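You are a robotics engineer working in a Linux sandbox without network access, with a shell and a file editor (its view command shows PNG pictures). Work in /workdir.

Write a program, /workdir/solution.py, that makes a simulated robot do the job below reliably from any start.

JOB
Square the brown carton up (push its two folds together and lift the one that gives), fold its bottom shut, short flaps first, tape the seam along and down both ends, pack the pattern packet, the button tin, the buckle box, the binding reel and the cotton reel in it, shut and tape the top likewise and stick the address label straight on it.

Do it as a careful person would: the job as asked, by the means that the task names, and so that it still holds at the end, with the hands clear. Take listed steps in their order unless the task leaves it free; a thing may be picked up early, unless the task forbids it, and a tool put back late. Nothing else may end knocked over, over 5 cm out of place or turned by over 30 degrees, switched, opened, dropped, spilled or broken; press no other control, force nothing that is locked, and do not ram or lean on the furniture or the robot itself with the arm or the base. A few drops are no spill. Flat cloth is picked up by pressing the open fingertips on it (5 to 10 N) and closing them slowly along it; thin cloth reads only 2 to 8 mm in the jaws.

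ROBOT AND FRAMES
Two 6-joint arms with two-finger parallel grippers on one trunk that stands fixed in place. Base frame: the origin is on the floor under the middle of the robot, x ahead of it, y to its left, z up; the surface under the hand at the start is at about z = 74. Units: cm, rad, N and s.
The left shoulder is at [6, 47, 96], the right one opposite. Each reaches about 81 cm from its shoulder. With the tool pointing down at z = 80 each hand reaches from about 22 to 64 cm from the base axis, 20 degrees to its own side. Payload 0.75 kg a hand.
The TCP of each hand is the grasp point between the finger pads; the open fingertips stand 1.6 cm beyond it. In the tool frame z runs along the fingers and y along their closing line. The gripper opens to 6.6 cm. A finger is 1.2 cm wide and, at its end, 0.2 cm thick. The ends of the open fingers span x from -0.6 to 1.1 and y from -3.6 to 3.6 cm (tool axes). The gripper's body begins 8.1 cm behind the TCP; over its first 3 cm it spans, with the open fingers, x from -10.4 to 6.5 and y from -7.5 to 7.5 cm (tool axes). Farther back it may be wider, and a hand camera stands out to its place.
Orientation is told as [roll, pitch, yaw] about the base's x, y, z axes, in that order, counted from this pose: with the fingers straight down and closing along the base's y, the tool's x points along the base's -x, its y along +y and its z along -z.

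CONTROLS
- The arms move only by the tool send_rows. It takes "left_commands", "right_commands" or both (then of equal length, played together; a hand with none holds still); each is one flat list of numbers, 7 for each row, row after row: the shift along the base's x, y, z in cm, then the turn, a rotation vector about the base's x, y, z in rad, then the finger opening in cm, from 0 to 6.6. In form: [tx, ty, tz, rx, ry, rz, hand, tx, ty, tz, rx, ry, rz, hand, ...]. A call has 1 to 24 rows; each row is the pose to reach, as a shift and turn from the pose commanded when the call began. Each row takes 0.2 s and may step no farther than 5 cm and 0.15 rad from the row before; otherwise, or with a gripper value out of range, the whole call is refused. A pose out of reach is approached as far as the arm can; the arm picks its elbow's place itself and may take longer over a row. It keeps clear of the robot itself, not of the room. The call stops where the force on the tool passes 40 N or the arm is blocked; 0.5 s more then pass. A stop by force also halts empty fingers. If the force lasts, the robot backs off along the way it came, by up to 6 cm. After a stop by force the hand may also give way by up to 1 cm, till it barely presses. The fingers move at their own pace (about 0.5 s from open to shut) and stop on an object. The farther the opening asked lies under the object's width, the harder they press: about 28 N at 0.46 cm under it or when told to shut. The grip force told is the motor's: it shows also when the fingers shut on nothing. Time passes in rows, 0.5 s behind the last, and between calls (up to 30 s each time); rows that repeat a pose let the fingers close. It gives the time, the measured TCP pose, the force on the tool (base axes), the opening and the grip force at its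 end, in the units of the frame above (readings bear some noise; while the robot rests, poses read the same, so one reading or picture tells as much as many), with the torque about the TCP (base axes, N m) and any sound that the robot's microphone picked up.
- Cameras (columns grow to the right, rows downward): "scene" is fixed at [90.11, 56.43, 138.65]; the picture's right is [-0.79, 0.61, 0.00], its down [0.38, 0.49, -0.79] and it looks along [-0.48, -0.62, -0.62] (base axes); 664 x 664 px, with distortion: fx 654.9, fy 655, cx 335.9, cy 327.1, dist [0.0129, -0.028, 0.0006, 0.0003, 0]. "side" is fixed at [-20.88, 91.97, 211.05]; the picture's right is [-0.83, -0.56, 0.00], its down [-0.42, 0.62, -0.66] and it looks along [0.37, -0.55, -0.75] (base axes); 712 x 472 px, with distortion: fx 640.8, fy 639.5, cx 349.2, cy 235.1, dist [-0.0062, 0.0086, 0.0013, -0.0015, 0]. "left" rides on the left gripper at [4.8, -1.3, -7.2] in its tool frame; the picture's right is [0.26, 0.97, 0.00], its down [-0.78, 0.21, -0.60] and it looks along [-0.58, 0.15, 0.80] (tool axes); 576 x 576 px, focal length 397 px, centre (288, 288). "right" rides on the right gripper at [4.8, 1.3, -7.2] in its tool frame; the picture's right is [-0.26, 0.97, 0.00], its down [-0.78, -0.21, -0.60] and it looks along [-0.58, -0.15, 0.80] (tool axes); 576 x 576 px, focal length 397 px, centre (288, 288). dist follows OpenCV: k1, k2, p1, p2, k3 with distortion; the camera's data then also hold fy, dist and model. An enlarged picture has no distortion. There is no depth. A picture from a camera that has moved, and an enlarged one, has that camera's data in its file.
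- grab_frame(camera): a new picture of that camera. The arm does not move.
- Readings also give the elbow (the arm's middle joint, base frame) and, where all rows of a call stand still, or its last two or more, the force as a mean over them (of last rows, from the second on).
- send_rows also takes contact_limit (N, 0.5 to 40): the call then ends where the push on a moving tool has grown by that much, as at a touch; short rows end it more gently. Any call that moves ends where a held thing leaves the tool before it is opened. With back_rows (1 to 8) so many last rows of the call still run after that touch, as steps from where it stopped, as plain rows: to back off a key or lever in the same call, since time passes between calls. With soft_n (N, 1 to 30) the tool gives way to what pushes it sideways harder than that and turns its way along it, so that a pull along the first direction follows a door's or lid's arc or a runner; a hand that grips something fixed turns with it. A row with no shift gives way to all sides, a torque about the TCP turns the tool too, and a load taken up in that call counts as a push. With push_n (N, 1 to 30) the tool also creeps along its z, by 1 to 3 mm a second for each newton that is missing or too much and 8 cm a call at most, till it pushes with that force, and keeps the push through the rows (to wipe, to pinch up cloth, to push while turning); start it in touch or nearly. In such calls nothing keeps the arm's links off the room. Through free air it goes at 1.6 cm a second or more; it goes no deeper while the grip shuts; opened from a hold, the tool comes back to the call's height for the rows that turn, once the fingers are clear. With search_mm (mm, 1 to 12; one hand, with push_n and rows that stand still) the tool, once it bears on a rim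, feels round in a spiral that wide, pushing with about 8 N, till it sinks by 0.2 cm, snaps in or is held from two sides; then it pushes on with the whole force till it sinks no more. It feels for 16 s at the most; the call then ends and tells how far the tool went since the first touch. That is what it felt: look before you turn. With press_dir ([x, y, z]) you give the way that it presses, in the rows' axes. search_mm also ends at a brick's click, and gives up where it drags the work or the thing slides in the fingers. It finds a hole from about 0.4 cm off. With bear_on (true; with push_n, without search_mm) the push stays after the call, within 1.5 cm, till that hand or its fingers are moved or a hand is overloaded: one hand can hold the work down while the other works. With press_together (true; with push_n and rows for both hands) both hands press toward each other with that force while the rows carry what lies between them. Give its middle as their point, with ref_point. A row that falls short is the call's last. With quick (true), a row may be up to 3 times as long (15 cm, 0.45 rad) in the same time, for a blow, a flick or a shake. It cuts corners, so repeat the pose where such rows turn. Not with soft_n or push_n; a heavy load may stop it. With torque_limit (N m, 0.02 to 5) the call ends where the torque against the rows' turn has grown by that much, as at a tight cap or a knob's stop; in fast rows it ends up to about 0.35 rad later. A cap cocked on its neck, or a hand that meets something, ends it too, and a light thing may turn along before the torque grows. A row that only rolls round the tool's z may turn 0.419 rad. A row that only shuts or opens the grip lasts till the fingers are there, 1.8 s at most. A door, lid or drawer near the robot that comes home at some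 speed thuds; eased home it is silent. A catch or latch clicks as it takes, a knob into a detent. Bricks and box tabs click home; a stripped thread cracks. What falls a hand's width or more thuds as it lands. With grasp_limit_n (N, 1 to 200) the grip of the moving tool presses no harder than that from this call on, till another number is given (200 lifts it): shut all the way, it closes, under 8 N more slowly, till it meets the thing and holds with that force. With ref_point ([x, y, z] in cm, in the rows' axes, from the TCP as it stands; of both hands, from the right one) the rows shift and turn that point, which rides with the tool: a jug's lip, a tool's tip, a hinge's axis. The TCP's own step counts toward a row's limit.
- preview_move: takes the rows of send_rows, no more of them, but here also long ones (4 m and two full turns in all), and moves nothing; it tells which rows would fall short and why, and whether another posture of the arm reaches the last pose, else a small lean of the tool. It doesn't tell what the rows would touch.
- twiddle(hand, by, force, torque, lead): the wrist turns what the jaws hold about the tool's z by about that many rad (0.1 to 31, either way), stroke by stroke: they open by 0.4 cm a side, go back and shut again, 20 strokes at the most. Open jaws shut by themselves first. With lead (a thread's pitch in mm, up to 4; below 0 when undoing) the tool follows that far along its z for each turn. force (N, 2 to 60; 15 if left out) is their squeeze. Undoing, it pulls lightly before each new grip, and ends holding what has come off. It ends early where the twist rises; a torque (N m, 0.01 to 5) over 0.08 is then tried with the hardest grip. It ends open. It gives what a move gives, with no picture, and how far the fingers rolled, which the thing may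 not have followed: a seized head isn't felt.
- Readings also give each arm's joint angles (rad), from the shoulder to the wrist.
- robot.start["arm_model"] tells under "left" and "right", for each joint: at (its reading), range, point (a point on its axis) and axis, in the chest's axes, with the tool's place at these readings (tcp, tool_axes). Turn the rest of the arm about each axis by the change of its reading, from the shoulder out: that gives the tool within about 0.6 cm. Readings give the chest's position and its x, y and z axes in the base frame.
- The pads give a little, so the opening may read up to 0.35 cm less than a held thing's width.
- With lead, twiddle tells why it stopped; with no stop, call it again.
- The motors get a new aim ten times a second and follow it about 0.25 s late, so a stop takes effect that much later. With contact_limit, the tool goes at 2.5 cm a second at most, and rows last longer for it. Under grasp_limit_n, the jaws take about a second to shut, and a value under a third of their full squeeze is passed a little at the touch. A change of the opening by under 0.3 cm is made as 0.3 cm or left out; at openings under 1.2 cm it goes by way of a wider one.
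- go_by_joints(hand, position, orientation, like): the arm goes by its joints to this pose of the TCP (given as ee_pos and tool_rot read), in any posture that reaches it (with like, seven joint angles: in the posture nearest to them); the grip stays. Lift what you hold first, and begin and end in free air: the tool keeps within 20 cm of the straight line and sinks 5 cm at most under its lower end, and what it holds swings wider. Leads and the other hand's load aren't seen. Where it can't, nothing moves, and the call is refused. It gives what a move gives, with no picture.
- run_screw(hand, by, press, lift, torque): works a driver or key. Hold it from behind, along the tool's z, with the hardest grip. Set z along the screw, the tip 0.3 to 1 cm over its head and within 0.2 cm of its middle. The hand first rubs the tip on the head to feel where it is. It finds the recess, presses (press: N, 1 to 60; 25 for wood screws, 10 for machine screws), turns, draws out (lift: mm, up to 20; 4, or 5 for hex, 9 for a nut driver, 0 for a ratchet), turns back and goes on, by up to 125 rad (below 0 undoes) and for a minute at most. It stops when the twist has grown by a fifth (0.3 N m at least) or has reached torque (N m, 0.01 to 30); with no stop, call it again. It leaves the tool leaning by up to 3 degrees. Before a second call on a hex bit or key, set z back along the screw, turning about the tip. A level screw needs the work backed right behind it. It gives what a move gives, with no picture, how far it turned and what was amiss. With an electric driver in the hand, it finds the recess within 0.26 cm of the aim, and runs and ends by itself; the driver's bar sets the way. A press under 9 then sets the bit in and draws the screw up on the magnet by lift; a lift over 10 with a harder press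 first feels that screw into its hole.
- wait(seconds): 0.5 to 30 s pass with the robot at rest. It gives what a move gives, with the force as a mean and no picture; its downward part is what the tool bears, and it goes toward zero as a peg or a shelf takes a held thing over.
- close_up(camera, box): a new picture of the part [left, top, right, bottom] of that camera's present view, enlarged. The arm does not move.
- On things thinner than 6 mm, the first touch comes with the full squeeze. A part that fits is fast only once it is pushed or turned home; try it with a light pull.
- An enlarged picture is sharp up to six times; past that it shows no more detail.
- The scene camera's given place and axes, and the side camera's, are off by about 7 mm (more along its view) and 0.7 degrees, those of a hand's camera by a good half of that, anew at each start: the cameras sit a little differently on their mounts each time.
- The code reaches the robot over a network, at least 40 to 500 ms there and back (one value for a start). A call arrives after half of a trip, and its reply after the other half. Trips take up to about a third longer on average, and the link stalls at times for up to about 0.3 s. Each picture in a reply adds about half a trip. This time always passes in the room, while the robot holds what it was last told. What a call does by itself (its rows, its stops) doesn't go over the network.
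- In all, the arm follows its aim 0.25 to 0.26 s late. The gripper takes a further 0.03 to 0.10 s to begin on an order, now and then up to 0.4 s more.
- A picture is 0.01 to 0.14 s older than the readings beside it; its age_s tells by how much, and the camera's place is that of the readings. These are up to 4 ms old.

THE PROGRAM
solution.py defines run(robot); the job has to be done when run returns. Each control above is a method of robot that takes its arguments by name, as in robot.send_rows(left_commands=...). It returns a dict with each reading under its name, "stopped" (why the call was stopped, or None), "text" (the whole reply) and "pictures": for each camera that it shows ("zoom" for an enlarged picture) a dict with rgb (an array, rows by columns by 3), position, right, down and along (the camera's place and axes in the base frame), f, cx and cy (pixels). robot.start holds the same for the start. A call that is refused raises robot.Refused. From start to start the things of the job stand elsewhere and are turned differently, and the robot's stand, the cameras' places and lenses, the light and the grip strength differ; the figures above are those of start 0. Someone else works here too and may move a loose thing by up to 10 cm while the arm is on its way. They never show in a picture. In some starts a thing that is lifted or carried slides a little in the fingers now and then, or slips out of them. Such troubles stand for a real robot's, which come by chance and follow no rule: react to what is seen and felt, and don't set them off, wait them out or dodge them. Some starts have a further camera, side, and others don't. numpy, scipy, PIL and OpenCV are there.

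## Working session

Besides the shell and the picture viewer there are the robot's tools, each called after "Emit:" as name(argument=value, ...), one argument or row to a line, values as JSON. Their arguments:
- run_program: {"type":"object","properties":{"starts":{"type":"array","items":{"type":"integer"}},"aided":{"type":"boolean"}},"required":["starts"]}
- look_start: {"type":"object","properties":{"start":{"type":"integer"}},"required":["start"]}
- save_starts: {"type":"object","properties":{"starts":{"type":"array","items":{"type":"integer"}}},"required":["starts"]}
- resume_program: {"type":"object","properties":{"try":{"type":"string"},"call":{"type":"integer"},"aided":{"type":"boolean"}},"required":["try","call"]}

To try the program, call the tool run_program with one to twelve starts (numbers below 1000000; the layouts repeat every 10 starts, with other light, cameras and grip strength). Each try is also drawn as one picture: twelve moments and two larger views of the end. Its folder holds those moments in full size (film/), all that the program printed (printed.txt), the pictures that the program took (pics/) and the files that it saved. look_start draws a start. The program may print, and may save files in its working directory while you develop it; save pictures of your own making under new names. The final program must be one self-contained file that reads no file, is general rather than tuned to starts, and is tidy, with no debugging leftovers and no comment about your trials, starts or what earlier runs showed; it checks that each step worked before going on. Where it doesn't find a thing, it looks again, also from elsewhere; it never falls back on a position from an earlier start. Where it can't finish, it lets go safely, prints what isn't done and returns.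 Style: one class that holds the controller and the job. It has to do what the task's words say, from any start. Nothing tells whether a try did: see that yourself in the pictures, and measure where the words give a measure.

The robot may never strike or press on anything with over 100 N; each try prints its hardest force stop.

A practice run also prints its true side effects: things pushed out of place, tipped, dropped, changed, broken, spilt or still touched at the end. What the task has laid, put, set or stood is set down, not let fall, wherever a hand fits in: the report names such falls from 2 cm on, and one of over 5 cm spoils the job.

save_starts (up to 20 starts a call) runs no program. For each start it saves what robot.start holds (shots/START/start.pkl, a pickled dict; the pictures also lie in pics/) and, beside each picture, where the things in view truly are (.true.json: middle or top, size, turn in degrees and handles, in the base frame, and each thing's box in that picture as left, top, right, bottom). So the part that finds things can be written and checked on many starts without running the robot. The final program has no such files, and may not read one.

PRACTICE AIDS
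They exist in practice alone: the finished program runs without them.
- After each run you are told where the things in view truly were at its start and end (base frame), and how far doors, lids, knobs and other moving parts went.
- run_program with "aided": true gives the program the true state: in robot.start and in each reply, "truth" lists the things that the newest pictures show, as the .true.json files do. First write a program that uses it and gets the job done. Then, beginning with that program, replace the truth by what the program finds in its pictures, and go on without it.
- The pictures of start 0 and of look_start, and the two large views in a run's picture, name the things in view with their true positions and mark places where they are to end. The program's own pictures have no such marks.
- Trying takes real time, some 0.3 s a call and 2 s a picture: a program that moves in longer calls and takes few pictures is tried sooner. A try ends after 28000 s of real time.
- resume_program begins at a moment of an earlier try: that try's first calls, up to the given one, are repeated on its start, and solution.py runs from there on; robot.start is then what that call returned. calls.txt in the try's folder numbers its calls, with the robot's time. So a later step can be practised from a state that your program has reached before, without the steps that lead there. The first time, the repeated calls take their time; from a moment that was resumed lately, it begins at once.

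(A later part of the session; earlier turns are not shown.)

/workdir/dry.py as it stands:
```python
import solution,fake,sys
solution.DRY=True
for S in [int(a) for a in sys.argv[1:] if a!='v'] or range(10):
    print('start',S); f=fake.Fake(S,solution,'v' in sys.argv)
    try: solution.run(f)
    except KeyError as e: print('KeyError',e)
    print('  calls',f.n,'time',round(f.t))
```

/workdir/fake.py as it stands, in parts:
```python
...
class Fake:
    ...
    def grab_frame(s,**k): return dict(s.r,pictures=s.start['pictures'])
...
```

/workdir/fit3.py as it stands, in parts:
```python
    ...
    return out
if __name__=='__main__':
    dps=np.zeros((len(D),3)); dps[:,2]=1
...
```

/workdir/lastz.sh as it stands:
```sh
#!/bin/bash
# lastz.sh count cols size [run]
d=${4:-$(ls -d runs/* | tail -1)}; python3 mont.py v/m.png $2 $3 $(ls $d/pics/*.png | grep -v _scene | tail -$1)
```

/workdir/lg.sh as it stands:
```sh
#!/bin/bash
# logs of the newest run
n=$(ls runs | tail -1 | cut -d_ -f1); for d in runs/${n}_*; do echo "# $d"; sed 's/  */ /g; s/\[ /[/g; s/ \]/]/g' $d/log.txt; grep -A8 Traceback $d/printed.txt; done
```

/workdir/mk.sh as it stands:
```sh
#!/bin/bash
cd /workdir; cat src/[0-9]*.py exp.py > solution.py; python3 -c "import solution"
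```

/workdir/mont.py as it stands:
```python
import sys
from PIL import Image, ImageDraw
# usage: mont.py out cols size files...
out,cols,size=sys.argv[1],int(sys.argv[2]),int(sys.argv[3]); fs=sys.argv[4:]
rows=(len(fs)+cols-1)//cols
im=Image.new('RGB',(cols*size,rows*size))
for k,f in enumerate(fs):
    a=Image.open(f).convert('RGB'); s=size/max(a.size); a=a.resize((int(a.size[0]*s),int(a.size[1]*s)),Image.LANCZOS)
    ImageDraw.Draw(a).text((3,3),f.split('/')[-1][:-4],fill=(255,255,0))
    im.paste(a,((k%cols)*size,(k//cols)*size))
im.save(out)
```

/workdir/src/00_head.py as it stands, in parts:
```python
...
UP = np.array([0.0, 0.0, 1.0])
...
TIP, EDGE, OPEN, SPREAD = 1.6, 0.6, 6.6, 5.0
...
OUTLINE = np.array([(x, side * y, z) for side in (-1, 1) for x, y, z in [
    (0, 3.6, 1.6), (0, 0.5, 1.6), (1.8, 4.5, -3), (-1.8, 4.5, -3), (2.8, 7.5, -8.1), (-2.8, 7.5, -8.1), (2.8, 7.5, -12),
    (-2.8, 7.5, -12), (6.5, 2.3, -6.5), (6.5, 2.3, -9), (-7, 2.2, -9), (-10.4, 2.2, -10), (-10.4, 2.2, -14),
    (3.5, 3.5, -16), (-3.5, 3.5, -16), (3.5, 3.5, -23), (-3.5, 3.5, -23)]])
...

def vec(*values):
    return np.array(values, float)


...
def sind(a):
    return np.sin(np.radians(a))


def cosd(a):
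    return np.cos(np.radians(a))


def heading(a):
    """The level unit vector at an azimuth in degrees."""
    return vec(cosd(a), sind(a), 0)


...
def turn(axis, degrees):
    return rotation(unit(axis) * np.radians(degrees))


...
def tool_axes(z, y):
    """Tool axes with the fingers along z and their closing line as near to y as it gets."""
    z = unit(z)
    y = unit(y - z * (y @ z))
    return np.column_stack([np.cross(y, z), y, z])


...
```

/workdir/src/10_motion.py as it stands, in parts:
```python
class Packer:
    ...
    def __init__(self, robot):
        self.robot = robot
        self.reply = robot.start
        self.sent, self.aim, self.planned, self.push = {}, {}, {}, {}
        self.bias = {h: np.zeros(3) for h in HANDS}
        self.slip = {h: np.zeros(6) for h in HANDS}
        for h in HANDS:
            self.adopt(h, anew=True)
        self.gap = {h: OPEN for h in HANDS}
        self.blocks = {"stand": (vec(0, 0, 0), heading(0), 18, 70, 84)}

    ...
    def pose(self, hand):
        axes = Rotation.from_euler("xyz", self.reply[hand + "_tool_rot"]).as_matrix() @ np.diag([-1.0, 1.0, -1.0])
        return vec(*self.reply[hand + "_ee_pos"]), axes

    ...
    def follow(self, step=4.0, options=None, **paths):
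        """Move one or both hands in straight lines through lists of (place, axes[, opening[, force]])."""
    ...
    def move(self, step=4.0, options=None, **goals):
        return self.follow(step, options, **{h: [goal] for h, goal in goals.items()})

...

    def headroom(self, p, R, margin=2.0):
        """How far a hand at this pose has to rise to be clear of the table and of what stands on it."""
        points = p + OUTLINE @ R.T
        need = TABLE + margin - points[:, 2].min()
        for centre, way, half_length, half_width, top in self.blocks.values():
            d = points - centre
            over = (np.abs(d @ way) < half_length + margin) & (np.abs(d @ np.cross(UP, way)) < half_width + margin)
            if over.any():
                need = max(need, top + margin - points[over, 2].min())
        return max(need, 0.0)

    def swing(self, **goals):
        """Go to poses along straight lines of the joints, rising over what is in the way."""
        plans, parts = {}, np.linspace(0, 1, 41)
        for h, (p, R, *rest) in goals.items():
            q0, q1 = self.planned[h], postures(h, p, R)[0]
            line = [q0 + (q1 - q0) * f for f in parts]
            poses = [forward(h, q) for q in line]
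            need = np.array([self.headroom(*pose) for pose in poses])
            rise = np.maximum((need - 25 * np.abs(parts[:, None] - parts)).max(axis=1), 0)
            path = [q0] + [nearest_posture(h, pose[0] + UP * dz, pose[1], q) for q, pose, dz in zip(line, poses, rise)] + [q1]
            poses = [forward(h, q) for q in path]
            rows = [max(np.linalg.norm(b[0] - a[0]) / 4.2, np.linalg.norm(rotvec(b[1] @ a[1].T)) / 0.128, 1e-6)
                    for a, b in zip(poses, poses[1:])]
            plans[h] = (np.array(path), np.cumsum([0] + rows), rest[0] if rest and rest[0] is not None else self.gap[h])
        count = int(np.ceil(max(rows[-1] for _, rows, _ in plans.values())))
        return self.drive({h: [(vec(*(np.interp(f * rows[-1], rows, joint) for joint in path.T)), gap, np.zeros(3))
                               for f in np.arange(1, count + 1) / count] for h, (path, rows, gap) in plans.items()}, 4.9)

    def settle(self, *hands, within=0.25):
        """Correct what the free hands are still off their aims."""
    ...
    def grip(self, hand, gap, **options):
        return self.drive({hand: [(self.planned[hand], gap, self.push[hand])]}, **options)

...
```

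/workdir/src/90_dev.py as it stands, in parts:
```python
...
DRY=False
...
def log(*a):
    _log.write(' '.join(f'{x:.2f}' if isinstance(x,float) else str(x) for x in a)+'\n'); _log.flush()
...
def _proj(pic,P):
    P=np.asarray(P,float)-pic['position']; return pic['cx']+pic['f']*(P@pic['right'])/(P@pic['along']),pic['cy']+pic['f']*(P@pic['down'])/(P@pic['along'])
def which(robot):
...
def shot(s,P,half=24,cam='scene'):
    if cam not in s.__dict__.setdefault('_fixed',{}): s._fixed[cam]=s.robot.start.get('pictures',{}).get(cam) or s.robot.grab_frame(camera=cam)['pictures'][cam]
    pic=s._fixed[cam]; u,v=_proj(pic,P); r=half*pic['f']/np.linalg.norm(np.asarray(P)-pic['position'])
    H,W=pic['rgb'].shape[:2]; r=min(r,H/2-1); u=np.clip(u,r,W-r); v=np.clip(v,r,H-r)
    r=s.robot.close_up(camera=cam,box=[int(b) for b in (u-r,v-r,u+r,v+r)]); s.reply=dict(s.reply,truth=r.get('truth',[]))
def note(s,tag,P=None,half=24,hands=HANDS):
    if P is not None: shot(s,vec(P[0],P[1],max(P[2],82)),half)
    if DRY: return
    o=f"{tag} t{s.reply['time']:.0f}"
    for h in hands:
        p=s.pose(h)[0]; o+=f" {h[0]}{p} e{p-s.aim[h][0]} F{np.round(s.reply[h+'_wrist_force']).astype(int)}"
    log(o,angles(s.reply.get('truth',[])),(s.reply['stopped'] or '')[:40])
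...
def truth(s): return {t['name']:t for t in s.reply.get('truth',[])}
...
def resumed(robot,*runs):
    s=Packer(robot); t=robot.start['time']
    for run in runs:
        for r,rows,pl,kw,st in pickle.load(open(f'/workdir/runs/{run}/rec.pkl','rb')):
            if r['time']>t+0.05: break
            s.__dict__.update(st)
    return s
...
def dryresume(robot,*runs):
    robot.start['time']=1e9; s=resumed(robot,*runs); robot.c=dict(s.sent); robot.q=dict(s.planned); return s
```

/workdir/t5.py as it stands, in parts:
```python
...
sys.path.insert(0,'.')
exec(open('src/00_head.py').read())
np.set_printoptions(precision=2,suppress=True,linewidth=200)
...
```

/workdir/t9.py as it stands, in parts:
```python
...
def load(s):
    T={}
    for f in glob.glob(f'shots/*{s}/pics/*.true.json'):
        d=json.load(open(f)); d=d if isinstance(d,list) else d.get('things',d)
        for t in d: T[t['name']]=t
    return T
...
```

View /workdir/v/m.png

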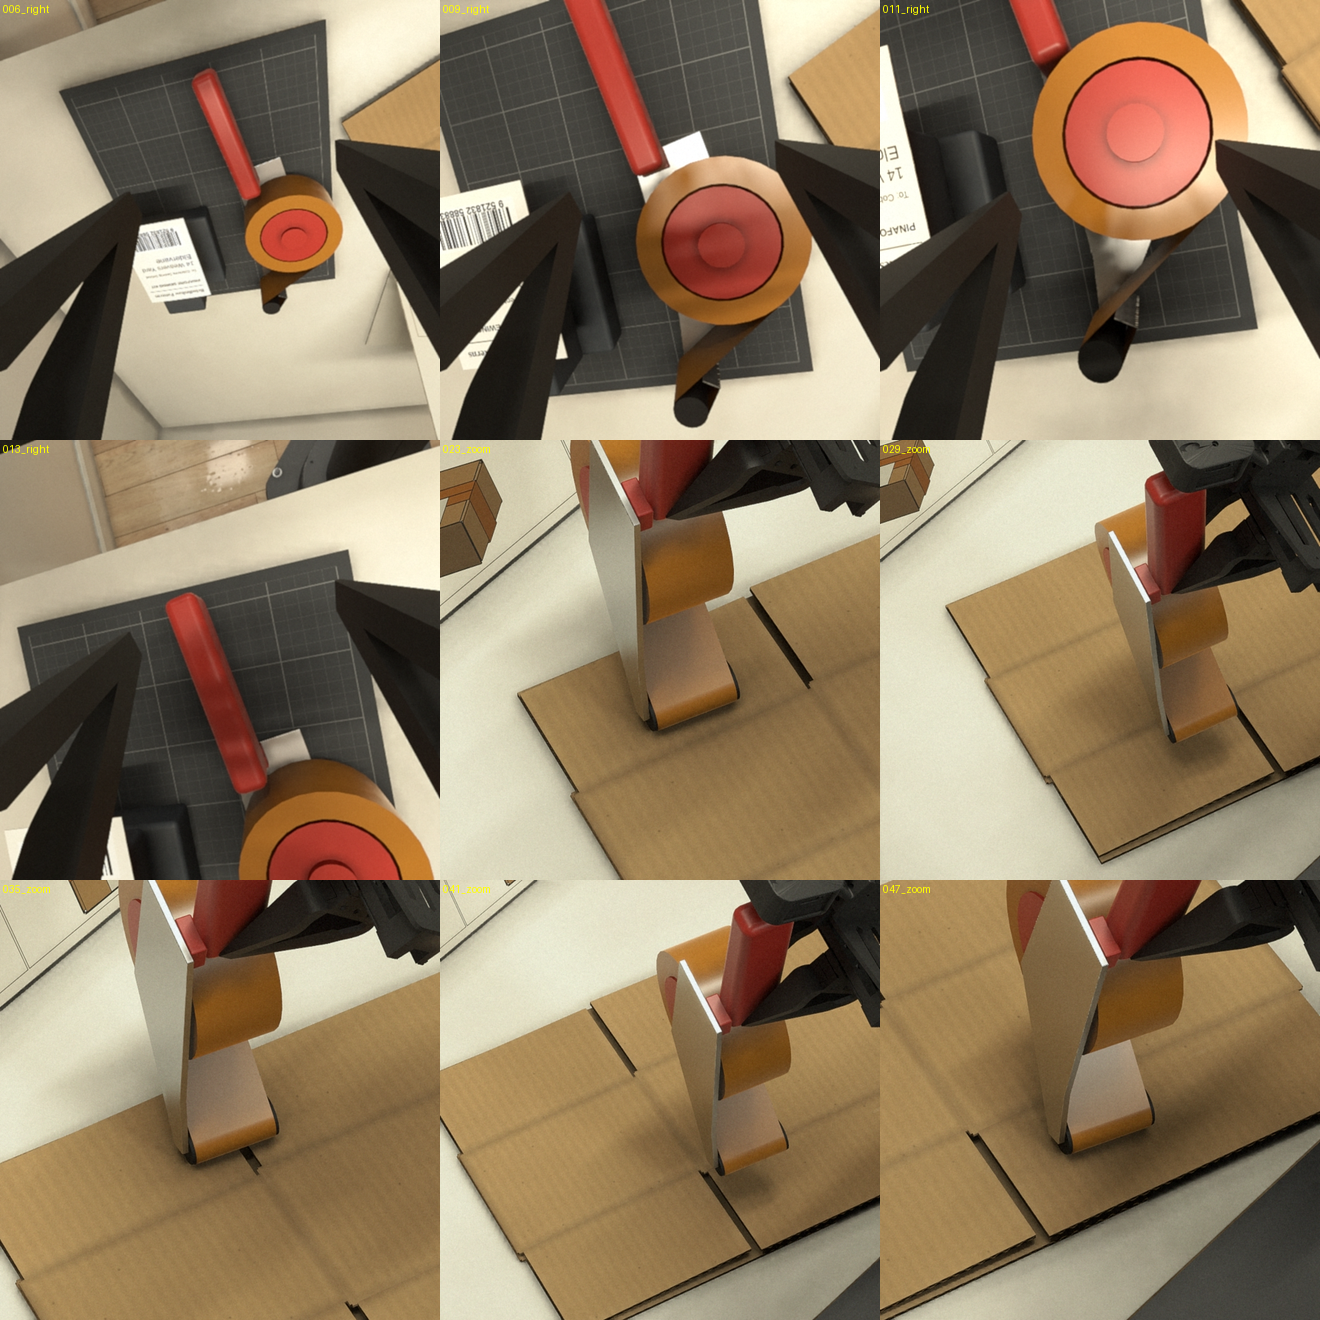

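```bash
cd /workdir && grep -n "def grasp" -A4 runs/013_start13/solution.py; grep -n "^ROL" runs/013_start13/solution.py; grep -n "def frame" -A4 runs/013_start13/solution.py; python3 - <<'E'
import json,glob
for f in sorted(glob.glob('shots/*/pics/*.true.json')):
    for t in json.load(open(f))['things']:
        if 'gun' in t['name'] and 'scene' in f: print(f[6:9],t)
E
python3 mont.py v/m.png 2 660 runs/003_start4/pics/011_right.png runs/013_start29/pics/$(ls runs/013_start29/pics | grep zoom.png | head -1)
```

```text
196:def grasp(beta,side): return frame(A(np.sin(rad(beta)),0,-np.cos(rad(beta))),A(0,side,0))
197-def gpose(rp,t,lean,T,gp):
198-    lean=rad(lean); zg=np.cross(UP,t); xg=-UP*np.cos(lean)-t*np.sin(lean); G=np.column_stack([xg,np.cross(zg,xg),zg])
199-    return rp+G@(gp-ROL),G@T
200-def movej(s,goals,speed=1.0,flip=None):
195:ROL=A(14.25,-5,0)
11:def frame(z,y):
12-    z=unit(z); y=np.asarray(y,float); y=unit(y-z*(y@z)); return np.column_stack([np.cross(y,z),y,z])
13-np.set_printoptions(precision=2,suppress=True,linewidth=200)
14-class Dev:
15-    def __init__(s,robot):
```

View /workdir/v/m.png

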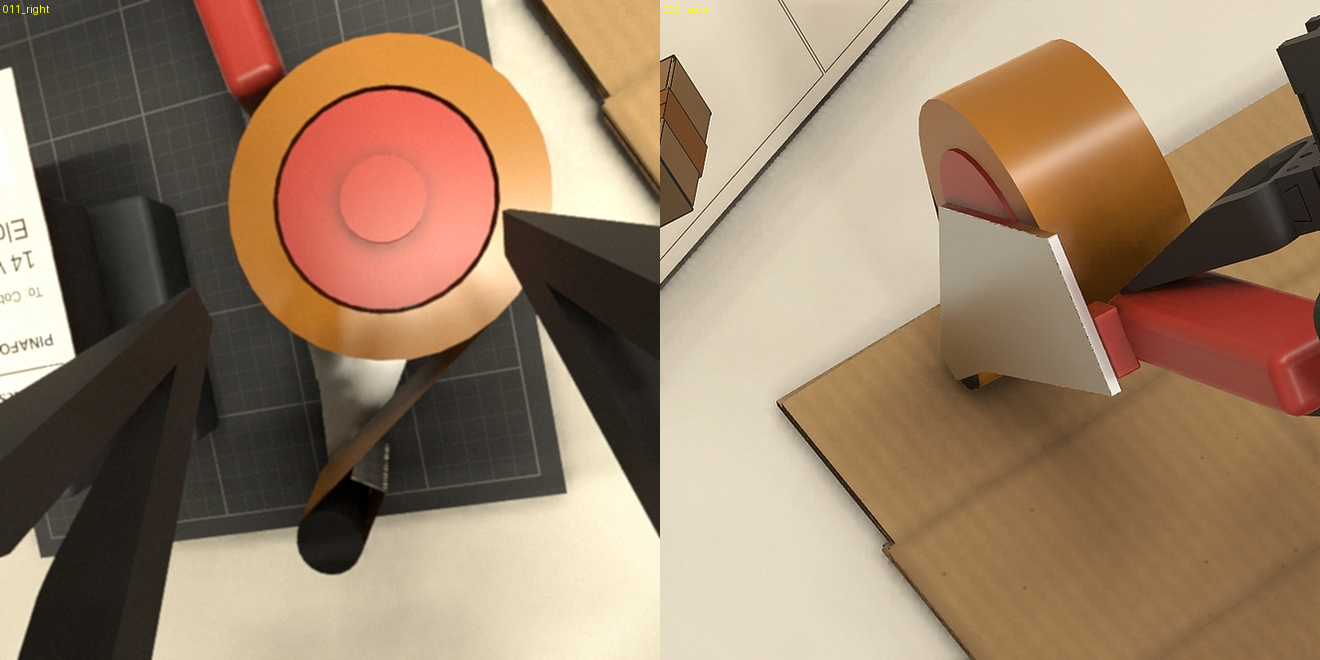

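```bash
cd /workdir && python3 - <<'E'
s=open('src/10_motion.py').read()
s=s.replace('''    def headroom(self, p, R, margin=2.0):
        """How far a hand at this pose has to rise to be clear of the table and of what stands on it."""
        points = p + OUTLINE @ R.T''','''    def headroom(self, hand, p, R, margin=2.0):
        """How far a hand at this pose has to rise to be clear of the table and of what stands on it."""
        points = p + np.vstack([OUTLINE, *self.load.get(hand, ())]) @ R.T''')
s=s.replace("self.headroom(*pose)","self.headroom(h, *pose)")
s=s.replace("self.sent, self.aim, self.planned, self.push = {}, {}, {}, {}","self.sent, self.aim, self.planned, self.push, self.load = {}, {}, {}, {}, {}")
open('src/10_motion.py','w').write(s)
s=open('src/00_head.py').read()
s=s.replace('''

def vec(''','''
# Tape gun, in its own axes: x from handle to roller, z along the roller.
ROLLER, ROLLER_RADIUS, HANDLE = np.array([14.25, -5.0, 0.0]), 1.15, np.array([-4.7, -1.7, 0.0])
GUN_OUTLINE = np.array([(x, y, z) for z in (-2.9, 2.9) for x, y in [(15.4, -6.2), (15.4, -2.5), (8, 5), (3.7, 6.3), (-2, 3), (-15.3, -1.7)]])


def vec(''',1)
open('src/00_head.py','w').write(s)
E
cat > src/50_tape.py <<'E'

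    # ---------------------------------------------------------------- taping

    @staticmethod
    def gun_grasp(tilt):
        return tool_axes(vec(sind(tilt), 0, -cosd(tilt)), vec(0, -1, 0))

    def take_gun(self, centre, yaw):
        G = turn(UP, yaw)
        spot, R = centre + G @ HANDLE, G @ self.gun_grasp(45)
        self.swing(right=(spot + UP * 10, R, OPEN))
        self.move(2, right=(spot + UP * 3, R))
        self.settle("right")
        self.move(1.5, right=(spot, R))
        self.grip("right", 0)
        self.follow(1.5, right=[(spot + UP * 3, R, 0, UP * 4), (spot + UP * 14, R, 0, UP * 4)])
        self.grasp = self.gun_grasp(53)
        self.load["right"] = [(GUN_OUTLINE - HANDLE) @ self.grasp]

    def gun_at(self, roller, way, lean, force=np.zeros(3)):
        """The right hand's pose with the roller at a place, travelling along `way`, the handle leaning ahead by `lean`."""
        x, z = -UP * cosd(lean) - way * sind(lean), np.cross(UP, way)
        G = np.column_stack([x, np.cross(z, x), z])
        return roller + G @ (HANDLE - ROLLER), G @ self.grasp, 0, force + UP * 4
E
cat >> src/90_dev.py <<'E'
def gun_truth(s,dry=(48.6,-26.7,8)):
    if DRY: return vec(dry[0],dry[1],77.8),dry[2]
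    shot(s,vec(dry[0],dry[1],78),17); t=truth(s)['red tape gun']; log(t); return vec(*t['centre']),t['yaw']
def gl(s):
    t=truth(s).get('red tape gun'); log('   gun',t and (t['centre'],t['yaw'],t['tilt'],t['handles']),[n for n in truth(s) if 'tape' in n])
E
cat > exp.py <<'E'
def run(robot):
    s=resumed(robot,'032_start15','035_start15') if not DRY else dryresume(robot,'032_start15','035_start15')
    s.load={}
    c=vec(38.6,-2.7,91.95); t=heading(111); s.blocks['carton']=(c,t,11.5,7.7,92)
    s.take_gun(*gun_truth(s)); s.note('gun',s.pose('right')[0],20); gl(s)
    e=c-t*11.35
    g=lambda a,z,f=0*UP,lean=0: s.gun_at(e+t*a+UP*z,t,lean,f)
    s.swing(right=g(-5,-4)); s.move(right=g(-3,-4.5)); s.settle('right'); s.note('pre',e,16); gl(s)
    s.follow(0.7,right=[g(-1.15,-4.5),g(-1.15,-4.5,t*5)]); s.note('wall',e,12); gl(s)
    s.follow(0.7,right=[g(-1.15,-1,t*5)]); s.note('up',e,12); gl(s)
    s.follow(0.5,right=[g(-1.15*cosd(a),1.15*sind(a),(t*cosd(a)-UP*sind(a))*5) for a in (0,30,60,90)]+[g(3,1.15,-UP*8)]); s.note('top',e,12); gl(s)
    s.follow(0.7,right=[g(8,1.15,-UP*8)]); s.note('seam',e,12); gl(s)
    s.follow(0.7,right=[g(8,1.15),g(6,6)]); s.note('lift',e,12); gl(s)
    log(s.reply['text'])
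E
./mk.sh; python3 dry.py 15 v
```

```text
start 15
  call 1 take_gun:490  r: w44.8 room0.83 q4 0.37 jump0.10 q=[0.58, 0.11, 2.27, -1.54, 0.37, -1.05]
  call 2 take_gun:490  r: w30.2 room0.79 q4 0.31 jump0.08 q=[0.59, 0.11, 2.32, -1.7, 0.31, -1.12]
  call 3 take_gun:491  r: w29.3 room0.75 q4 0.33 jump0.21 q=[0.59, 0.35, 2.34, -2.31, 0.43, -0.46]
  call 4 take_gun:492  r: w28.9 room0.73 q4 0.43 jump0.02 q=[0.59, 0.36, 2.34, -2.33, 0.43, -0.44]
  call 5 take_gun:493  r: w29.4 room0.59 q4 0.46 jump0.06 q=[0.59, 0.47, 2.33, -2.46, 0.5, -0.29]
  call 6 take_gun:494  r: w29.4 room0.59 q4 0.50 jump0.00 q=[0.59, 0.47, 2.33, -2.46, 0.5, -0.29]
  call 7 take_gun:495  r: w31.1 room0.64 q4 0.31 jump0.17 q=[0.59, -0.02, 2.26, -1.27, 0.32, -1.57]
  call 8 run:589  r: w44.8 room0.86 q4 0.34 jump0.09 q=[0.65, -0.03, 1.68, -0.23, 0.84, 0.39]
  call 9 run:589  r: w45.2 room1.22 q4 0.84 jump0.07 q=[0.71, 0.0, 1.65, -0.28, 0.84, 0.46]
  call 10 run:589  r: w44.4 room1.23 q4 0.80 jump0.04 q=[0.71, -0.0, 1.69, -0.28, 0.8, 0.47]
  call 11 run:590  r: w45.0 room1.21 q4 0.81 jump0.03 q=[0.78, 0.02, 1.66, -0.31, 0.82, 0.53]
  call 12 run:591  r: w47.0 room1.23 q4 0.84 jump0.02 q=[0.78, -0.03, 1.56, -0.27, 0.93, 0.47]
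  call 13 run:592  r: w49.2 room1.14 q4 0.94 jump0.02 q=[0.85, 0.08, 1.44, -0.33, 1.05, 0.57]
  call 14 run:593  r: w51.3 room1.05 q4 1.06 jump0.02 q=[0.96, 0.17, 1.32, -0.38, 1.12, 0.67]
  call 15 run:594  r: w53.8 room0.95 q4 1.11 jump0.02 q=[0.91, 0.13, 1.15, -0.34, 1.24, 0.56]
  calls 15 time 35
```

Emit:
resume_program(
  try="035_start15",
  call=85,
  aided=true,
)

```text
start 15: the program crashed; ended at 120 s after 2 calls; force stops 0; side effects: kit carton back bottom is still touched; kit carton front bottom is still touched; picture: runs/036_start15/film.png
truly, at the start (base frame, cm): brown carton middle [37.2, 15.5, 74.2], turned -90.0 degrees; pattern packet middle [43.7, 44.4, 75.9], turned 98.0 degrees; brown carton inside top [32.7, 15.5, 81.8], turned -90.0 degrees; button tin middle [53.2, 40.4, 76.1], turned 94.0 degrees; buckle box middle [52.6, 49.4, 76.0], turned 86.0 degrees; binding reel middle [61.7, 41.0, 76.0], turned 94.0 degrees; cotton reel middle [61.2, 50.0, 77.4], turned 94.0 degrees; address label middle [51.3, -39.7, 82.4], turned -91.0 degrees; brown carton back wall middle [37.1, 0.5, 75.1], turned to 178.0 degrees (shut 90.0, open 0.0); brown carton back bottom flap middle [28.2, 0.5, 75.1], turned to 0.0 degrees (shut 90.0, open 0.0); brown carton back top flap middle [46.0, 0.4, 75.1], turned to 0.0 degrees (shut 90.0, open 0.0); brown carton front bottom flap middle [28.3, 15.5, 74.2], turned to 0.0 degrees (shut 90.0, open 0.0); brown carton left wall middle [37.2, 19.0, 74.8], turned to 2.0 degrees (shut 90.0, open 0.0); brown carton front top flap middle [46.1, 15.4, 74.2], turned to 0.0 degrees (shut 90.0, open 0.0); brown carton left bottom flap middle [28.7, 19.0, 74.8], turned to 0.0 degrees (shut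 90.0, open 0.0); brown carton left top flap middle [45.7, 18.9, 74.8], turned to 0.0 degrees (shut 90.0, open 0.0)
truly, at the end (base frame, cm): brown carton middle [31.5, -5.5, 86.6], turned -69.0 degrees; pattern packet middle [43.7, 44.4, 75.9], turned 98.0 degrees; brown carton inside top [38.6, -2.7, 91.1], turned -69.0 degrees; button tin middle [53.2, 40.4, 76.1], turned 94.0 degrees; buckle box middle [52.6, 49.4, 76.0], turned 86.0 degrees; binding reel middle [61.7, 41.0, 76.0], turned 94.0 degrees; cotton reel middle [61.2, 50.0, 77.4], turned 94.0 degrees; address label middle [51.3, -39.7, 82.4], turned -91.0 degrees; brown carton back bottom flap middle [42.4, -1.7, 91.8], turned to 88.8 degrees (shut 90.0, open 0.0); brown carton front bottom flap middle [35.1, -4.1, 91.7], turned to 90.3 degrees (shut 90.0, open 0.0); brown carton left bottom flap middle [36.0, 4.0, 91.3], turned to 90.0 degrees (shut 90.0, open 0.0); brown carton right bottom flap middle [41.5, -9.7, 91.3], turned to 90.0 degrees (shut 90.0, open 0.0); brown carton back wall middle [46.0, -0.3, 86.6], turned to 91.6 degrees (shut 90.0, open 0.0); brown carton left wall middle [34.7, 7.6, 86.6], turned to 88.4 degrees (shut 90.0, open 0.0); brown carton right wall middle [42.8, -13.3, 86.6], turned to 88.4 degrees (shut 90.0, open 0.0); brown carton back top flap middle [45.9, -0.3, 77.8], turned to 1.1 degrees (shut 90.0, open 0.0)
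truly, parts that move: brown carton back wall turns from 90 (shut) to 0 (open) degrees: 178 at the start, 90.9 to 178 on the way, 91.6 at the end; brown carton back bottom flap turns from 90 (shut) to 0 (open) degrees: 0 at the start, -1.4 to 90.3 on the way, 88.8 at the end; brown carton back top flap turns from 90 (shut) to 0 (open) degrees: 0 at the start, 0 to 3.7 on the way, 1.1 at the end; brown carton front bottom flap turns from 90 (shut) to 0 (open) degrees: 0 at the start, 0 to 90.3 on the way, 90.3 at the end; brown carton left wall turns from 90 (shut) to 0 (open) degrees: 2 at the start, 2 to 89.1 on the way, 88.4 at the end; brown carton front top flap turns from 90 (shut) to 0 (open) degrees: 0 at the start, 0 to 3.1 on the way, 1.5 at the end; brown carton left bottom flap turns from 90 (shut) to 0 (open) degrees: 0 at the start, 0 to 102.8 on the way, 90 at the end; brown carton left top flap turns from 90 (shut) to 0 (open) degrees: 0 at the start, 0 to 0 on the way, 0 at the end
Traceback (most recent call last):
  File "solution.py", line 586, in run
    s.take_gun(*gun_truth(s)); s.note('gun',s.pose('right')[0],20); gl(s)
                ~~~~~~~~~^^^
  File "solution.py", line 579, in gun_truth
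    shot(s,vec(dry[0],dry[1],78),17); t=truth(s)['red tape gun']; log(t); return vec(*t['centre']),t['yaw']
                                        ~~~~~~~~^^^^^^^^^^^^^^^^
KeyError: 'red tape gun'
```

```bash
cd /workdir; ./lg.sh | cut -c1-260; ./lastz.sh 8 4 330
```

```text
# runs/036_start15
Traceback (most recent call last):
  File "solution.py", line 586, in run
    s.take_gun(*gun_truth(s)); s.note('gun',s.pose('right')[0],20); gl(s)
                ~~~~~~~~~^^^
  File "solution.py", line 579, in gun_truth
```

View /workdir/v/m.png

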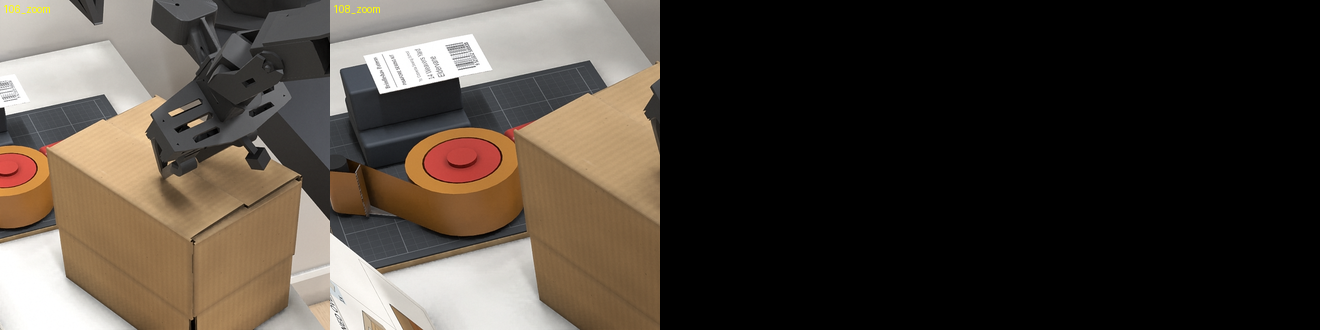

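```bash
cd /workdir && grep -h "red tape gun" runs/*5/log.txt runs/*/printed.txt 2>/dev/null | cut -c1-200 | head -5; python3 - <<'E'
s=open('src/90_dev.py').read()
s=s.replace("shot(s,vec(dry[0],dry[1],78),17); t=truth(s)['red tape gun'];","s.swing(right=(vec(dry[0]+4,dry[1]-8,98),tool_axes(-UP,vec(0,1,0)),OPEN)); s.reply=s.robot.grab_frame(camera='right')|{k:v for k,v in s.reply.items() if k not in('truth','pictures')}; log(list(truth(s))); t=truth(s)['red tape gun'];")
s=s.replace("    if DRY: return vec(dry[0],dry[1],77.8),dry[2]\n","    if DRY: s.swing(right=(vec(dry[0]+4,dry[1]-8,98),tool_axes(-UP,vec(0,1,0)),OPEN)); return vec(dry[0],dry[1],77.8),dry[2]\n")
open('src/90_dev.py','w').write(s)
E
./mk.sh; python3 dry.py 15
```

```text
{'name': 'red tape gun', 'centre': [46.7, -33.8, 77.8], 'size': [30.7, 12.5, 5.8], 'yaw': 7.0, 'tilt': 0, 'foot_top_z': [74.9, 80.7], 'handles': [[37.6, -36.8, 77.8]]}
    shot(s,vec(dry[0],dry[1],78),17); t=truth(s)['red tape gun']; log(t); return vec(*t['centre']),t['yaw']
KeyError: 'red tape gun'
start 15
  calls 16 time 37
```

Emit:
resume_program(
  try="035_start15",
  call=85,
  aided=true,
)

```text
start 15: the program crashed; ended at 122 s after 2 calls; force stops 0; side effects: kit carton back bottom is still touched; kit carton front bottom is still touched; picture: runs/037_start15/film.png
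truly, at the start (base frame, cm): brown carton middle [37.2, 15.5, 74.2], turned -90.0 degrees; pattern packet middle [43.7, 44.4, 75.9], turned 98.0 degrees; brown carton inside top [32.7, 15.5, 81.8], turned -90.0 degrees; button tin middle [53.2, 40.4, 76.1], turned 94.0 degrees; buckle box middle [52.6, 49.4, 76.0], turned 86.0 degrees; binding reel middle [61.7, 41.0, 76.0], turned 94.0 degrees; cotton reel middle [61.2, 50.0, 77.4], turned 94.0 degrees; address label middle [51.3, -39.7, 82.4], turned -91.0 degrees; brown carton back wall middle [37.1, 0.5, 75.1], turned to 178.0 degrees (shut 90.0, open 0.0); brown carton back bottom flap middle [28.2, 0.5, 75.1], turned to 0.0 degrees (shut 90.0, open 0.0); brown carton back top flap middle [46.0, 0.4, 75.1], turned to 0.0 degrees (shut 90.0, open 0.0); brown carton front bottom flap middle [28.3, 15.5, 74.2], turned to 0.0 degrees (shut 90.0, open 0.0); brown carton left wall middle [37.2, 19.0, 74.8], turned to 2.0 degrees (shut 90.0, open 0.0); brown carton front top flap middle [46.1, 15.4, 74.2], turned to 0.0 degrees (shut 90.0, open 0.0); brown carton left bottom flap middle [28.7, 19.0, 74.8], turned to 0.0 degrees (shut 90.0, open 0.0); brown carton left top flap middle [45.7, 18.9, 74.8], turned to 0.0 degrees (shut 90.0, open 0.0)
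truly, at the end (base frame, cm): brown carton middle [31.5, -5.5, 86.6], turned -69.0 degrees; pattern packet middle [43.7, 44.4, 75.9], turned 98.0 degrees; brown carton inside top [38.6, -2.7, 91.1], turned -69.0 degrees; button tin middle [53.2, 40.4, 76.1], turned 94.0 degrees; buckle box middle [52.6, 49.4, 76.0], turned 86.0 degrees; binding reel middle [61.7, 41.0, 76.0], turned 94.0 degrees; cotton reel middle [61.2, 50.0, 77.4], turned 94.0 degrees; address label middle [51.3, -39.7, 82.4], turned -91.0 degrees; brown carton back bottom flap middle [42.4, -1.7, 91.8], turned to 88.8 degrees (shut 90.0, open 0.0); brown carton front bottom flap middle [35.0, -4.1, 91.7], turned to 90.3 degrees (shut 90.0, open 0.0); brown carton left bottom flap middle [35.9, 3.9, 91.3], turned to 90.0 degrees (shut 90.0, open 0.0); brown carton right bottom flap middle [41.5, -9.7, 91.3], turned to 90.0 degrees (shut 90.0, open 0.0); brown carton back wall middle [45.9, -0.3, 86.6], turned to 91.6 degrees (shut 90.0, open 0.0); brown carton left wall middle [34.6, 7.5, 86.6], turned to 88.4 degrees (shut 90.0, open 0.0); brown carton right wall middle [42.8, -13.3, 86.6], turned to 88.4 degrees (shut 90.0, open 0.0); brown carton back top flap middle [45.9, -0.3, 77.8], turned to 0.9 degrees (shut 90.0, open 0.0)
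truly, parts that move: brown carton back wall turns from 90 (shut) to 0 (open) degrees: 178 at the start, 91.6 to 178 on the way, 91.6 at the end; brown carton back bottom flap turns from 90 (shut) to 0 (open) degrees: 0 at the start, 0 to 88.8 on the way, 88.8 at the end; brown carton back top flap turns from 90 (shut) to 0 (open) degrees: 0 at the start, 0 to 1.2 on the way, 0.9 at the end; brown carton front bottom flap turns from 90 (shut) to 0 (open) degrees: 0 at the start, 0 to 90.3 on the way, 90.3 at the end; brown carton left wall turns from 90 (shut) to 0 (open) degrees: 2 at the start, 2 to 88.4 on the way, 88.4 at the end; brown carton front top flap turns from 90 (shut) to 0 (open) degrees: 0 at the start, 0 to 0 on the way, 0 at the end; brown carton left bottom flap turns from 90 (shut) to 0 (open) degrees: 0 at the start, 0 to 90 on the way, 90 at the end; brown carton left top flap turns from 90 (shut) to 0 (open) degrees: 0 at the start, 0 to 0 on the way, 0 at the end
Traceback (most recent call last):
  File "solution.py", line 586, in run
    s.take_gun(*gun_truth(s)); s.note('gun',s.pose('right')[0],20); gl(s)
                ~~~~~~~~~^^^
  File "solution.py", line 579, in gun_truth
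    s.swing(right=(vec(dry[0]+4,dry[1]-8,98),tool_axes(-UP,vec(0,1,0)),OPEN)); s.reply=s.robot.grab_frame(camera='right')|{k:v for k,v in s.reply.items() if k not in('truth','pictures')}; log(list(truth(s))); t=truth(s)['red tape gun']; log(t); return vec(*t['centre']),t['yaw']
                                                                                                                                                                                                                   ~~~~~~~~^^^^^^^^^^^^^^^^
KeyError: 'red tape gun'
```

```bash
cd /workdir; ./lg.sh | cut -c1-260; ./lastz.sh 8 4 330
```

```text
# runs/037_start15
['brown carton', 'pattern packet', 'brown carton inside', 'button tin', 'buckle box', 'binding reel', 'cotton reel', 'address label', 'brown carton back bottom flap', 'brown carton front bottom flap', 'brown carton left bottom flap', 'brown carton right bottom
Traceback (most recent call last):
  File "solution.py", line 586, in run
    s.take_gun(*gun_truth(s)); s.note('gun',s.pose('right')[0],20); gl(s)
                ~~~~~~~~~^^^
  File "solution.py", line 579, in gun_truth
```

View /workdir/v/m.png

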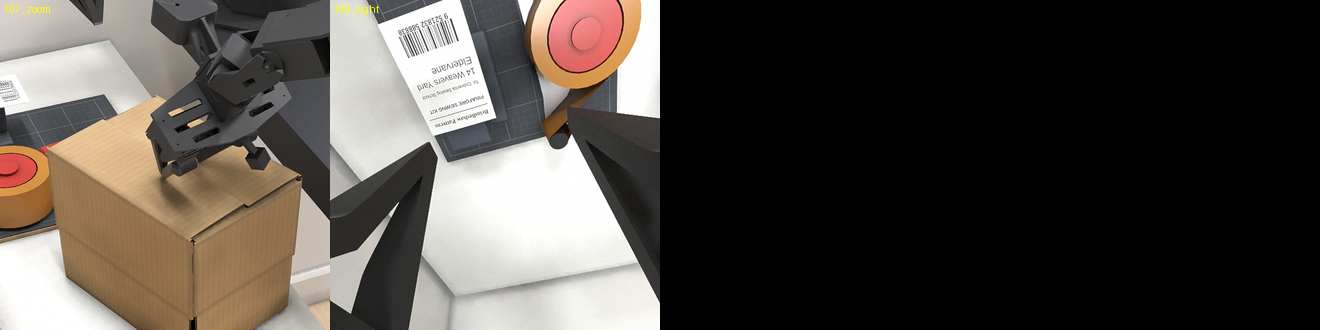

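```bash
cd /workdir && cat > t14.py <<'E'
import numpy as np,json,cv2,sys
from PIL import Image
f='runs/037_start15/pics/109_right'; c=json.load(open(f+'.json')); print(c)
im=np.array(Image.open(f+'.png').convert('RGB')).astype(int)
def ground(c,u,v,z):
    d=np.array(c['along'])+np.array(c['right'])*(u-c['cx'])/c['f']+np.array(c['down'])*(v-c['cy'])/c['f']; p=np.array(c['position']); return p+d*(z-p[2])/d[2]
def top(f,z,box,res=0.05):
    c=json.load(open(f+'.json')); im=np.array(Image.open(f+'.png').convert('RGB'))
    X,Y=np.meshgrid(np.arange(box[0],box[2],res),np.arange(box[3],box[1],-res)); P=np.stack([X,Y,np.full_like(X,z)],-1)-c['position']
    w=P@c['along']; out=cv2.remap(im,(c['cx']+c['f']*(P@c['right'])/w).astype('f4'),(c['cy']+c['f']*(P@c['down'])/w).astype('f4'),cv2.INTER_LINEAR)
    for x in range(box[0],box[2],5): cv2.line(out,(int((x-box[0])/res),0),(int((x-box[0])/res),out.shape[0]),(0,255,255),1); cv2.putText(out,str(x),(int((x-box[0])/res)+2,12),0,0.4,(0,0,255))
    for y in range(box[1],box[3],5): cv2.line(out,(0,int((box[3]-y)/res)),(out.shape[1],int((box[3]-y)/res)),(0,255,255),1); cv2.putText(out,str(y),(0,int((box[3]-y)/res)-2),0,0.4,(0,0,255))
    return out
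if __name__=='__main__':
    a=top(f,80.7,(30,-45,70,-15),0.06); b=top('shots/15/pics/000_scene',80.2,(30,-45,70,-15),0.06)
    Image.fromarray(np.hstack([a,b])).save('v/m.png')
E
python3 t14.py
```

```text
{'position': [47.98, -33.66, 104.95], 'right': [0.2588, 0.9659, -0.0014], 'down': [0.7752, -0.2068, 0.5969], 'along': [0.5763, -0.1555, -0.8023], 'f': 396.6, 'cx': 288.0, 'cy': 288.0, 'age_s': 0.046}
```

View /workdir/v/m.png

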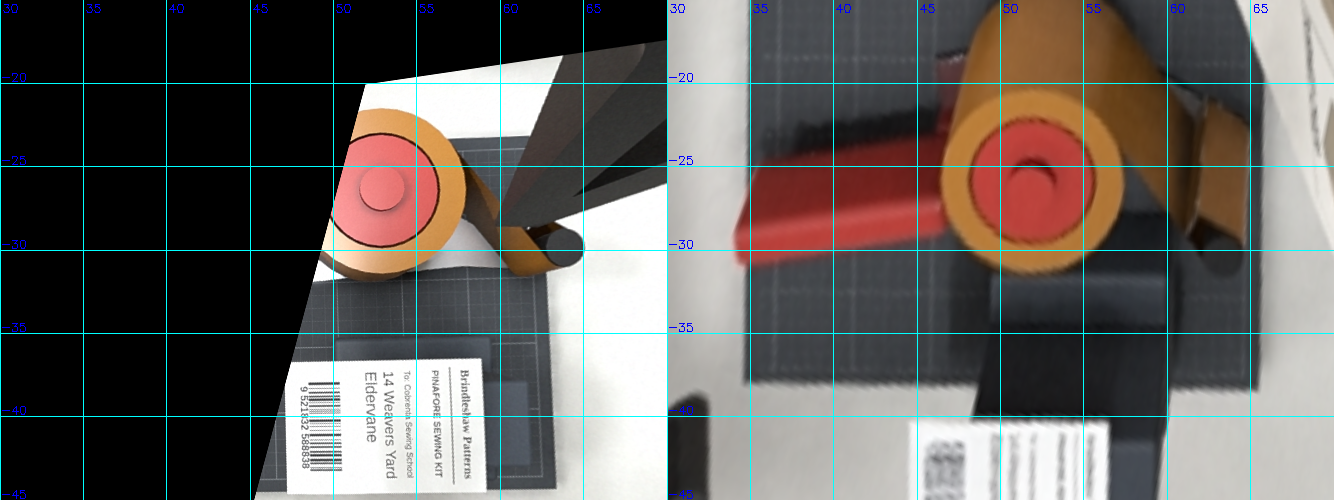

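```bash
cd /workdir && sed -i 's/s.take_gun(\*gun_truth(s))/s.take_gun(vec(48.3,-27.5,77.8),10)/; s/; gl(s)//' exp.py && ./mk.sh && python3 dry.py 15
```

```text
start 15
  call 2 take_gun:490  r: w30.0 room0.76 q4 0.27 jump0.08 q=[0.55, 0.09, 2.35, -1.82, 0.27, -1.05]
  call 3 take_gun:491  r: w28.4 room0.60 q4 0.30 jump0.24 q=[0.55, 0.34, 2.37, -2.45, 0.42, -0.38]
  call 7 take_gun:495  r: w30.3 room0.50 q4 0.26 jump0.21 q=[0.55, -0.04, 2.29, -1.29, 0.27, -1.6]
  call 8 run:589  r: w44.8 room0.83 q4 0.29 jump0.09 q=[0.65, -0.03, 1.68, -0.23, 0.84, 0.39]
  calls 15 time 35
```

Emit:
resume_program(
  try="035_start15",
  call=85,
  aided=true,
)

```text
start 15: the program ran to its end; ended at 154 s after 22 calls; force stops 0; side effects: tape gun is still touched; kit carton back bottom is still touched; kit carton front bottom is still touched; picture: runs/038_start15/film.png
truly, at the start (base frame, cm): brown carton middle [37.2, 15.5, 74.2], turned -90.0 degrees; pattern packet middle [43.7, 44.4, 75.9], turned 98.0 degrees; brown carton inside top [32.7, 15.5, 81.8], turned -90.0 degrees; button tin middle [53.2, 40.4, 76.1], turned 94.0 degrees; buckle box middle [52.6, 49.4, 76.0], turned 86.0 degrees; binding reel middle [61.7, 41.0, 76.0], turned 94.0 degrees; cotton reel middle [61.2, 50.0, 77.4], turned 94.0 degrees; address label middle [51.3, -39.7, 82.4], turned -91.0 degrees; brown carton back wall middle [37.1, 0.5, 75.1], turned to 178.0 degrees (shut 90.0, open 0.0); brown carton back bottom flap middle [28.2, 0.5, 75.1], turned to 0.0 degrees (shut 90.0, open 0.0); brown carton back top flap middle [46.0, 0.4, 75.1], turned to 0.0 degrees (shut 90.0, open 0.0); brown carton front bottom flap middle [28.3, 15.5, 74.2], turned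 to 0.0 degrees (shut 90.0, open 0.0); brown carton left wall middle [37.2, 19.0, 74.8], turned to 2.0 degrees (shut 90.0, open 0.0); brown carton front top flap middle [46.1, 15.4, 74.2], turned to 0.0 degrees (shut 90.0, open 0.0); brown carton left bottom flap middle [28.7, 19.0, 74.8], turned to 0.0 degrees (shut 90.0, open 0.0); brown carton left top flap middle [45.7, 18.9, 74.8], turned to 0.0 degrees (shut 90.0, open 0.0)
truly, at the end (base frame, cm): brown carton middle [31.2, -5.4, 86.6], turned -69.0 degrees; pattern packet middle [43.7, 44.4, 75.9], turned 98.0 degrees; brown carton inside top [38.4, -2.6, 91.1], turned -69.0 degrees; button tin middle [53.2, 40.4, 76.1], turned 94.0 degrees; buckle box middle [52.6, 49.4, 76.0], turned 86.0 degrees; binding reel middle [61.7, 41.0, 76.0], turned 94.0 degrees; cotton reel middle [61.2, 50.0, 77.4], turned 94.0 degrees; address label middle [51.3, -39.7, 82.4], turned -91.0 degrees; brown carton back bottom flap middle [42.1, -1.6, 91.8], turned to 88.9 degrees (shut 90.0, open 0.0); brown carton front bottom flap middle [34.8, -4.0, 91.7], turned to 90.3 degrees (shut 90.0, open 0.0); brown carton left bottom flap middle [35.7, 4.1, 91.3], turned to 90.0 degrees (shut 90.0, open 0.0); red tape gun middle [41.9, -12.9, 111.8], turned 119.0 degrees; brown carton right bottom flap middle [41.2, -9.6, 91.3], turned to 90.0 degrees (shut 90.0, open 0.0); brown carton back wall middle [45.7, -0.2, 86.6], turned to 91.4 degrees (shut 90.0, open 0.0); brown carton left wall middle [34.5, 7.7, 86.6], turned to 88.6 degrees (shut 90.0, open 0.0); brown carton right wall middle [42.5, -13.2, 86.6], turned to 88.6 degrees (shut 90.0, open 0.0)
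truly, parts that move: brown carton back wall turns from 90 (shut) to 0 (open) degrees: 178 at the start, 91.4 to 178 on the way, 91.4 at the end; brown carton back bottom flap turns from 90 (shut) to 0 (open) degrees: 0 at the start, 0 to 88.9 on the way, 88.9 at the end; brown carton back top flap turns from 90 (shut) to 0 (open) degrees: 0 at the start, 0 to 1.2 on the way, 1.2 at the end; brown carton front bottom flap turns from 90 (shut) to 0 (open) degrees: 0 at the start, 0 to 90.3 on the way, 90.3 at the end; brown carton left wall turns from 90 (shut) to 0 (open) degrees: 2 at the start, 2 to 88.6 on the way, 88.6 at the end; brown carton front top flap turns from 90 (shut) to 0 (open) degrees: 0 at the start, 0 to 0 on the way, 0 at the end; brown carton left bottom flap turns from 90 (shut) to 0 (open) degrees: 0 at the start, 0 to 90 on the way, 90 at the end; brown carton left top flap turns from 90 (shut) to 0 (open) degrees: 0 at the start, 0 to 0 on the way, 0 at the end
```

```bash
cd /workdir; ./lg.sh | cut -c1-260; ./lastz.sh 7 4 330
```

```text
# runs/038_start15
gun t133 l[38.8 0.1 93.8] e[0.4 0.1 0.4] F[4 -2 17] r[43.8 -29.8 92.] e[-0.2 0.2 0.2] F[-1 -1 -8] th=88 B[f90 b89 l90 r90] T[] C=[31.4, -5.5, 86.6] y-69 t90 
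pre t141 l[38.8 0.1 93.8] e[0.4 0.1 0.4] F[4 -3 15] r[44.8 -19. 106.5] e[-0.1 0.2 0.1] F[-6 -5 -6] th=88 B[f90 b89 l90 r90] T[] C=[31.4, -5.5, 86.6] y-69 t90 
wall t143 l[38.8 0.1 93.8] e[0.3 0.1 0.4] F[4 -3 16] r[44.3 -17.5 106.5] e[0.1 -0. 0.1] F[-4 -10 -7] th=88 B[f90 b89 l90 r90] T[] C=[31.3, -5.5, 86.6] y-69 t90 
up t144 l[38.7 0.1 93.8] e[0.3 0.1 0.4] F[2 -2 16] r[44.1 -17.4 110.] e[-0.2 0.1 0.1] F[1 -4 -9] th=88 B[f90 b89 l90 r90] T[] C=[31.3, -5.5, 86.6] y-69 t90 
top t148 l[38.7 0.1 93.7] e[0.3 0.1 0.4] F[2 -1 16] r[43.9 -15.5 110.3] e[1.1 -1.9 -1.7] F[-4 -12 -9] th=88 B[f90 b89 l90 r90] T[] C=[31.3, -5.5, 86.6] y-69 t90 
seam t151 l[38.6 0.1 93.8] e[0.2 0.2 0.4] F[2 0 19] r[44.2 -12.9 110.2] e[3.2 -4. -1.8] F[-2 -20 -10] th=88 B[f90 b89 l90 r90] T[] C=[31.2, -5.4, 86.6] y-69 t90 
lift t153 l[38.7 0.1 93.8] e[0.3 0.2 0.4] F[2 0 17] r[41.7 -11.1 117.4] e[-0. -0.3 0.5] F[-7 -8 -11] th=89 B[f90 b89 l90 r90] T[] C=[31.2, -5.4, 86.6] y-69 t90 
time: 153.4
left_ee_pos: [38.66, 0.14, 93.75]
left_tool_rot: [0.001, -0.623, -1.248]
left_wrist_force: [2.2, 0.1, 16.6]
left_ft_torque: [-0.03, 0.14, -0.02]
left_finger_gap: 4.6
left_finger_force: 0.0
left_joint angles: [0.892, 0.435, 0.0, 1.501, 0.344, 0.642, -0.572]
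left_elbow: [17.32, 33.0, 120.7]
right_ee_pos: [41.67, -11.12, 117.38]
right_tool_rot: [0.011, -0.656, 0.364]
right_wrist_force: [-7.3, -7.6, -11.2]
right_ft_torque: [0.1, -0.06, -0.08]
right_finger_gap: 2.18
right_finger_force: 33.3
right_joint angles: [0.911, 0.171, 0.0, 1.107, -0.326, 1.292, 0.539]
right_elbow: [12.68, -38.29, 124.5]
right joints allow a turn about the tool's z of: [2.443, -3.491]
chest position: [-0.01, -0.01, 96.02]
chest axes: [[1.0, 0.0, 0.0001], [0.0, 1.0, 0.0], [-0.0001, 0.0, 1.0]]
```

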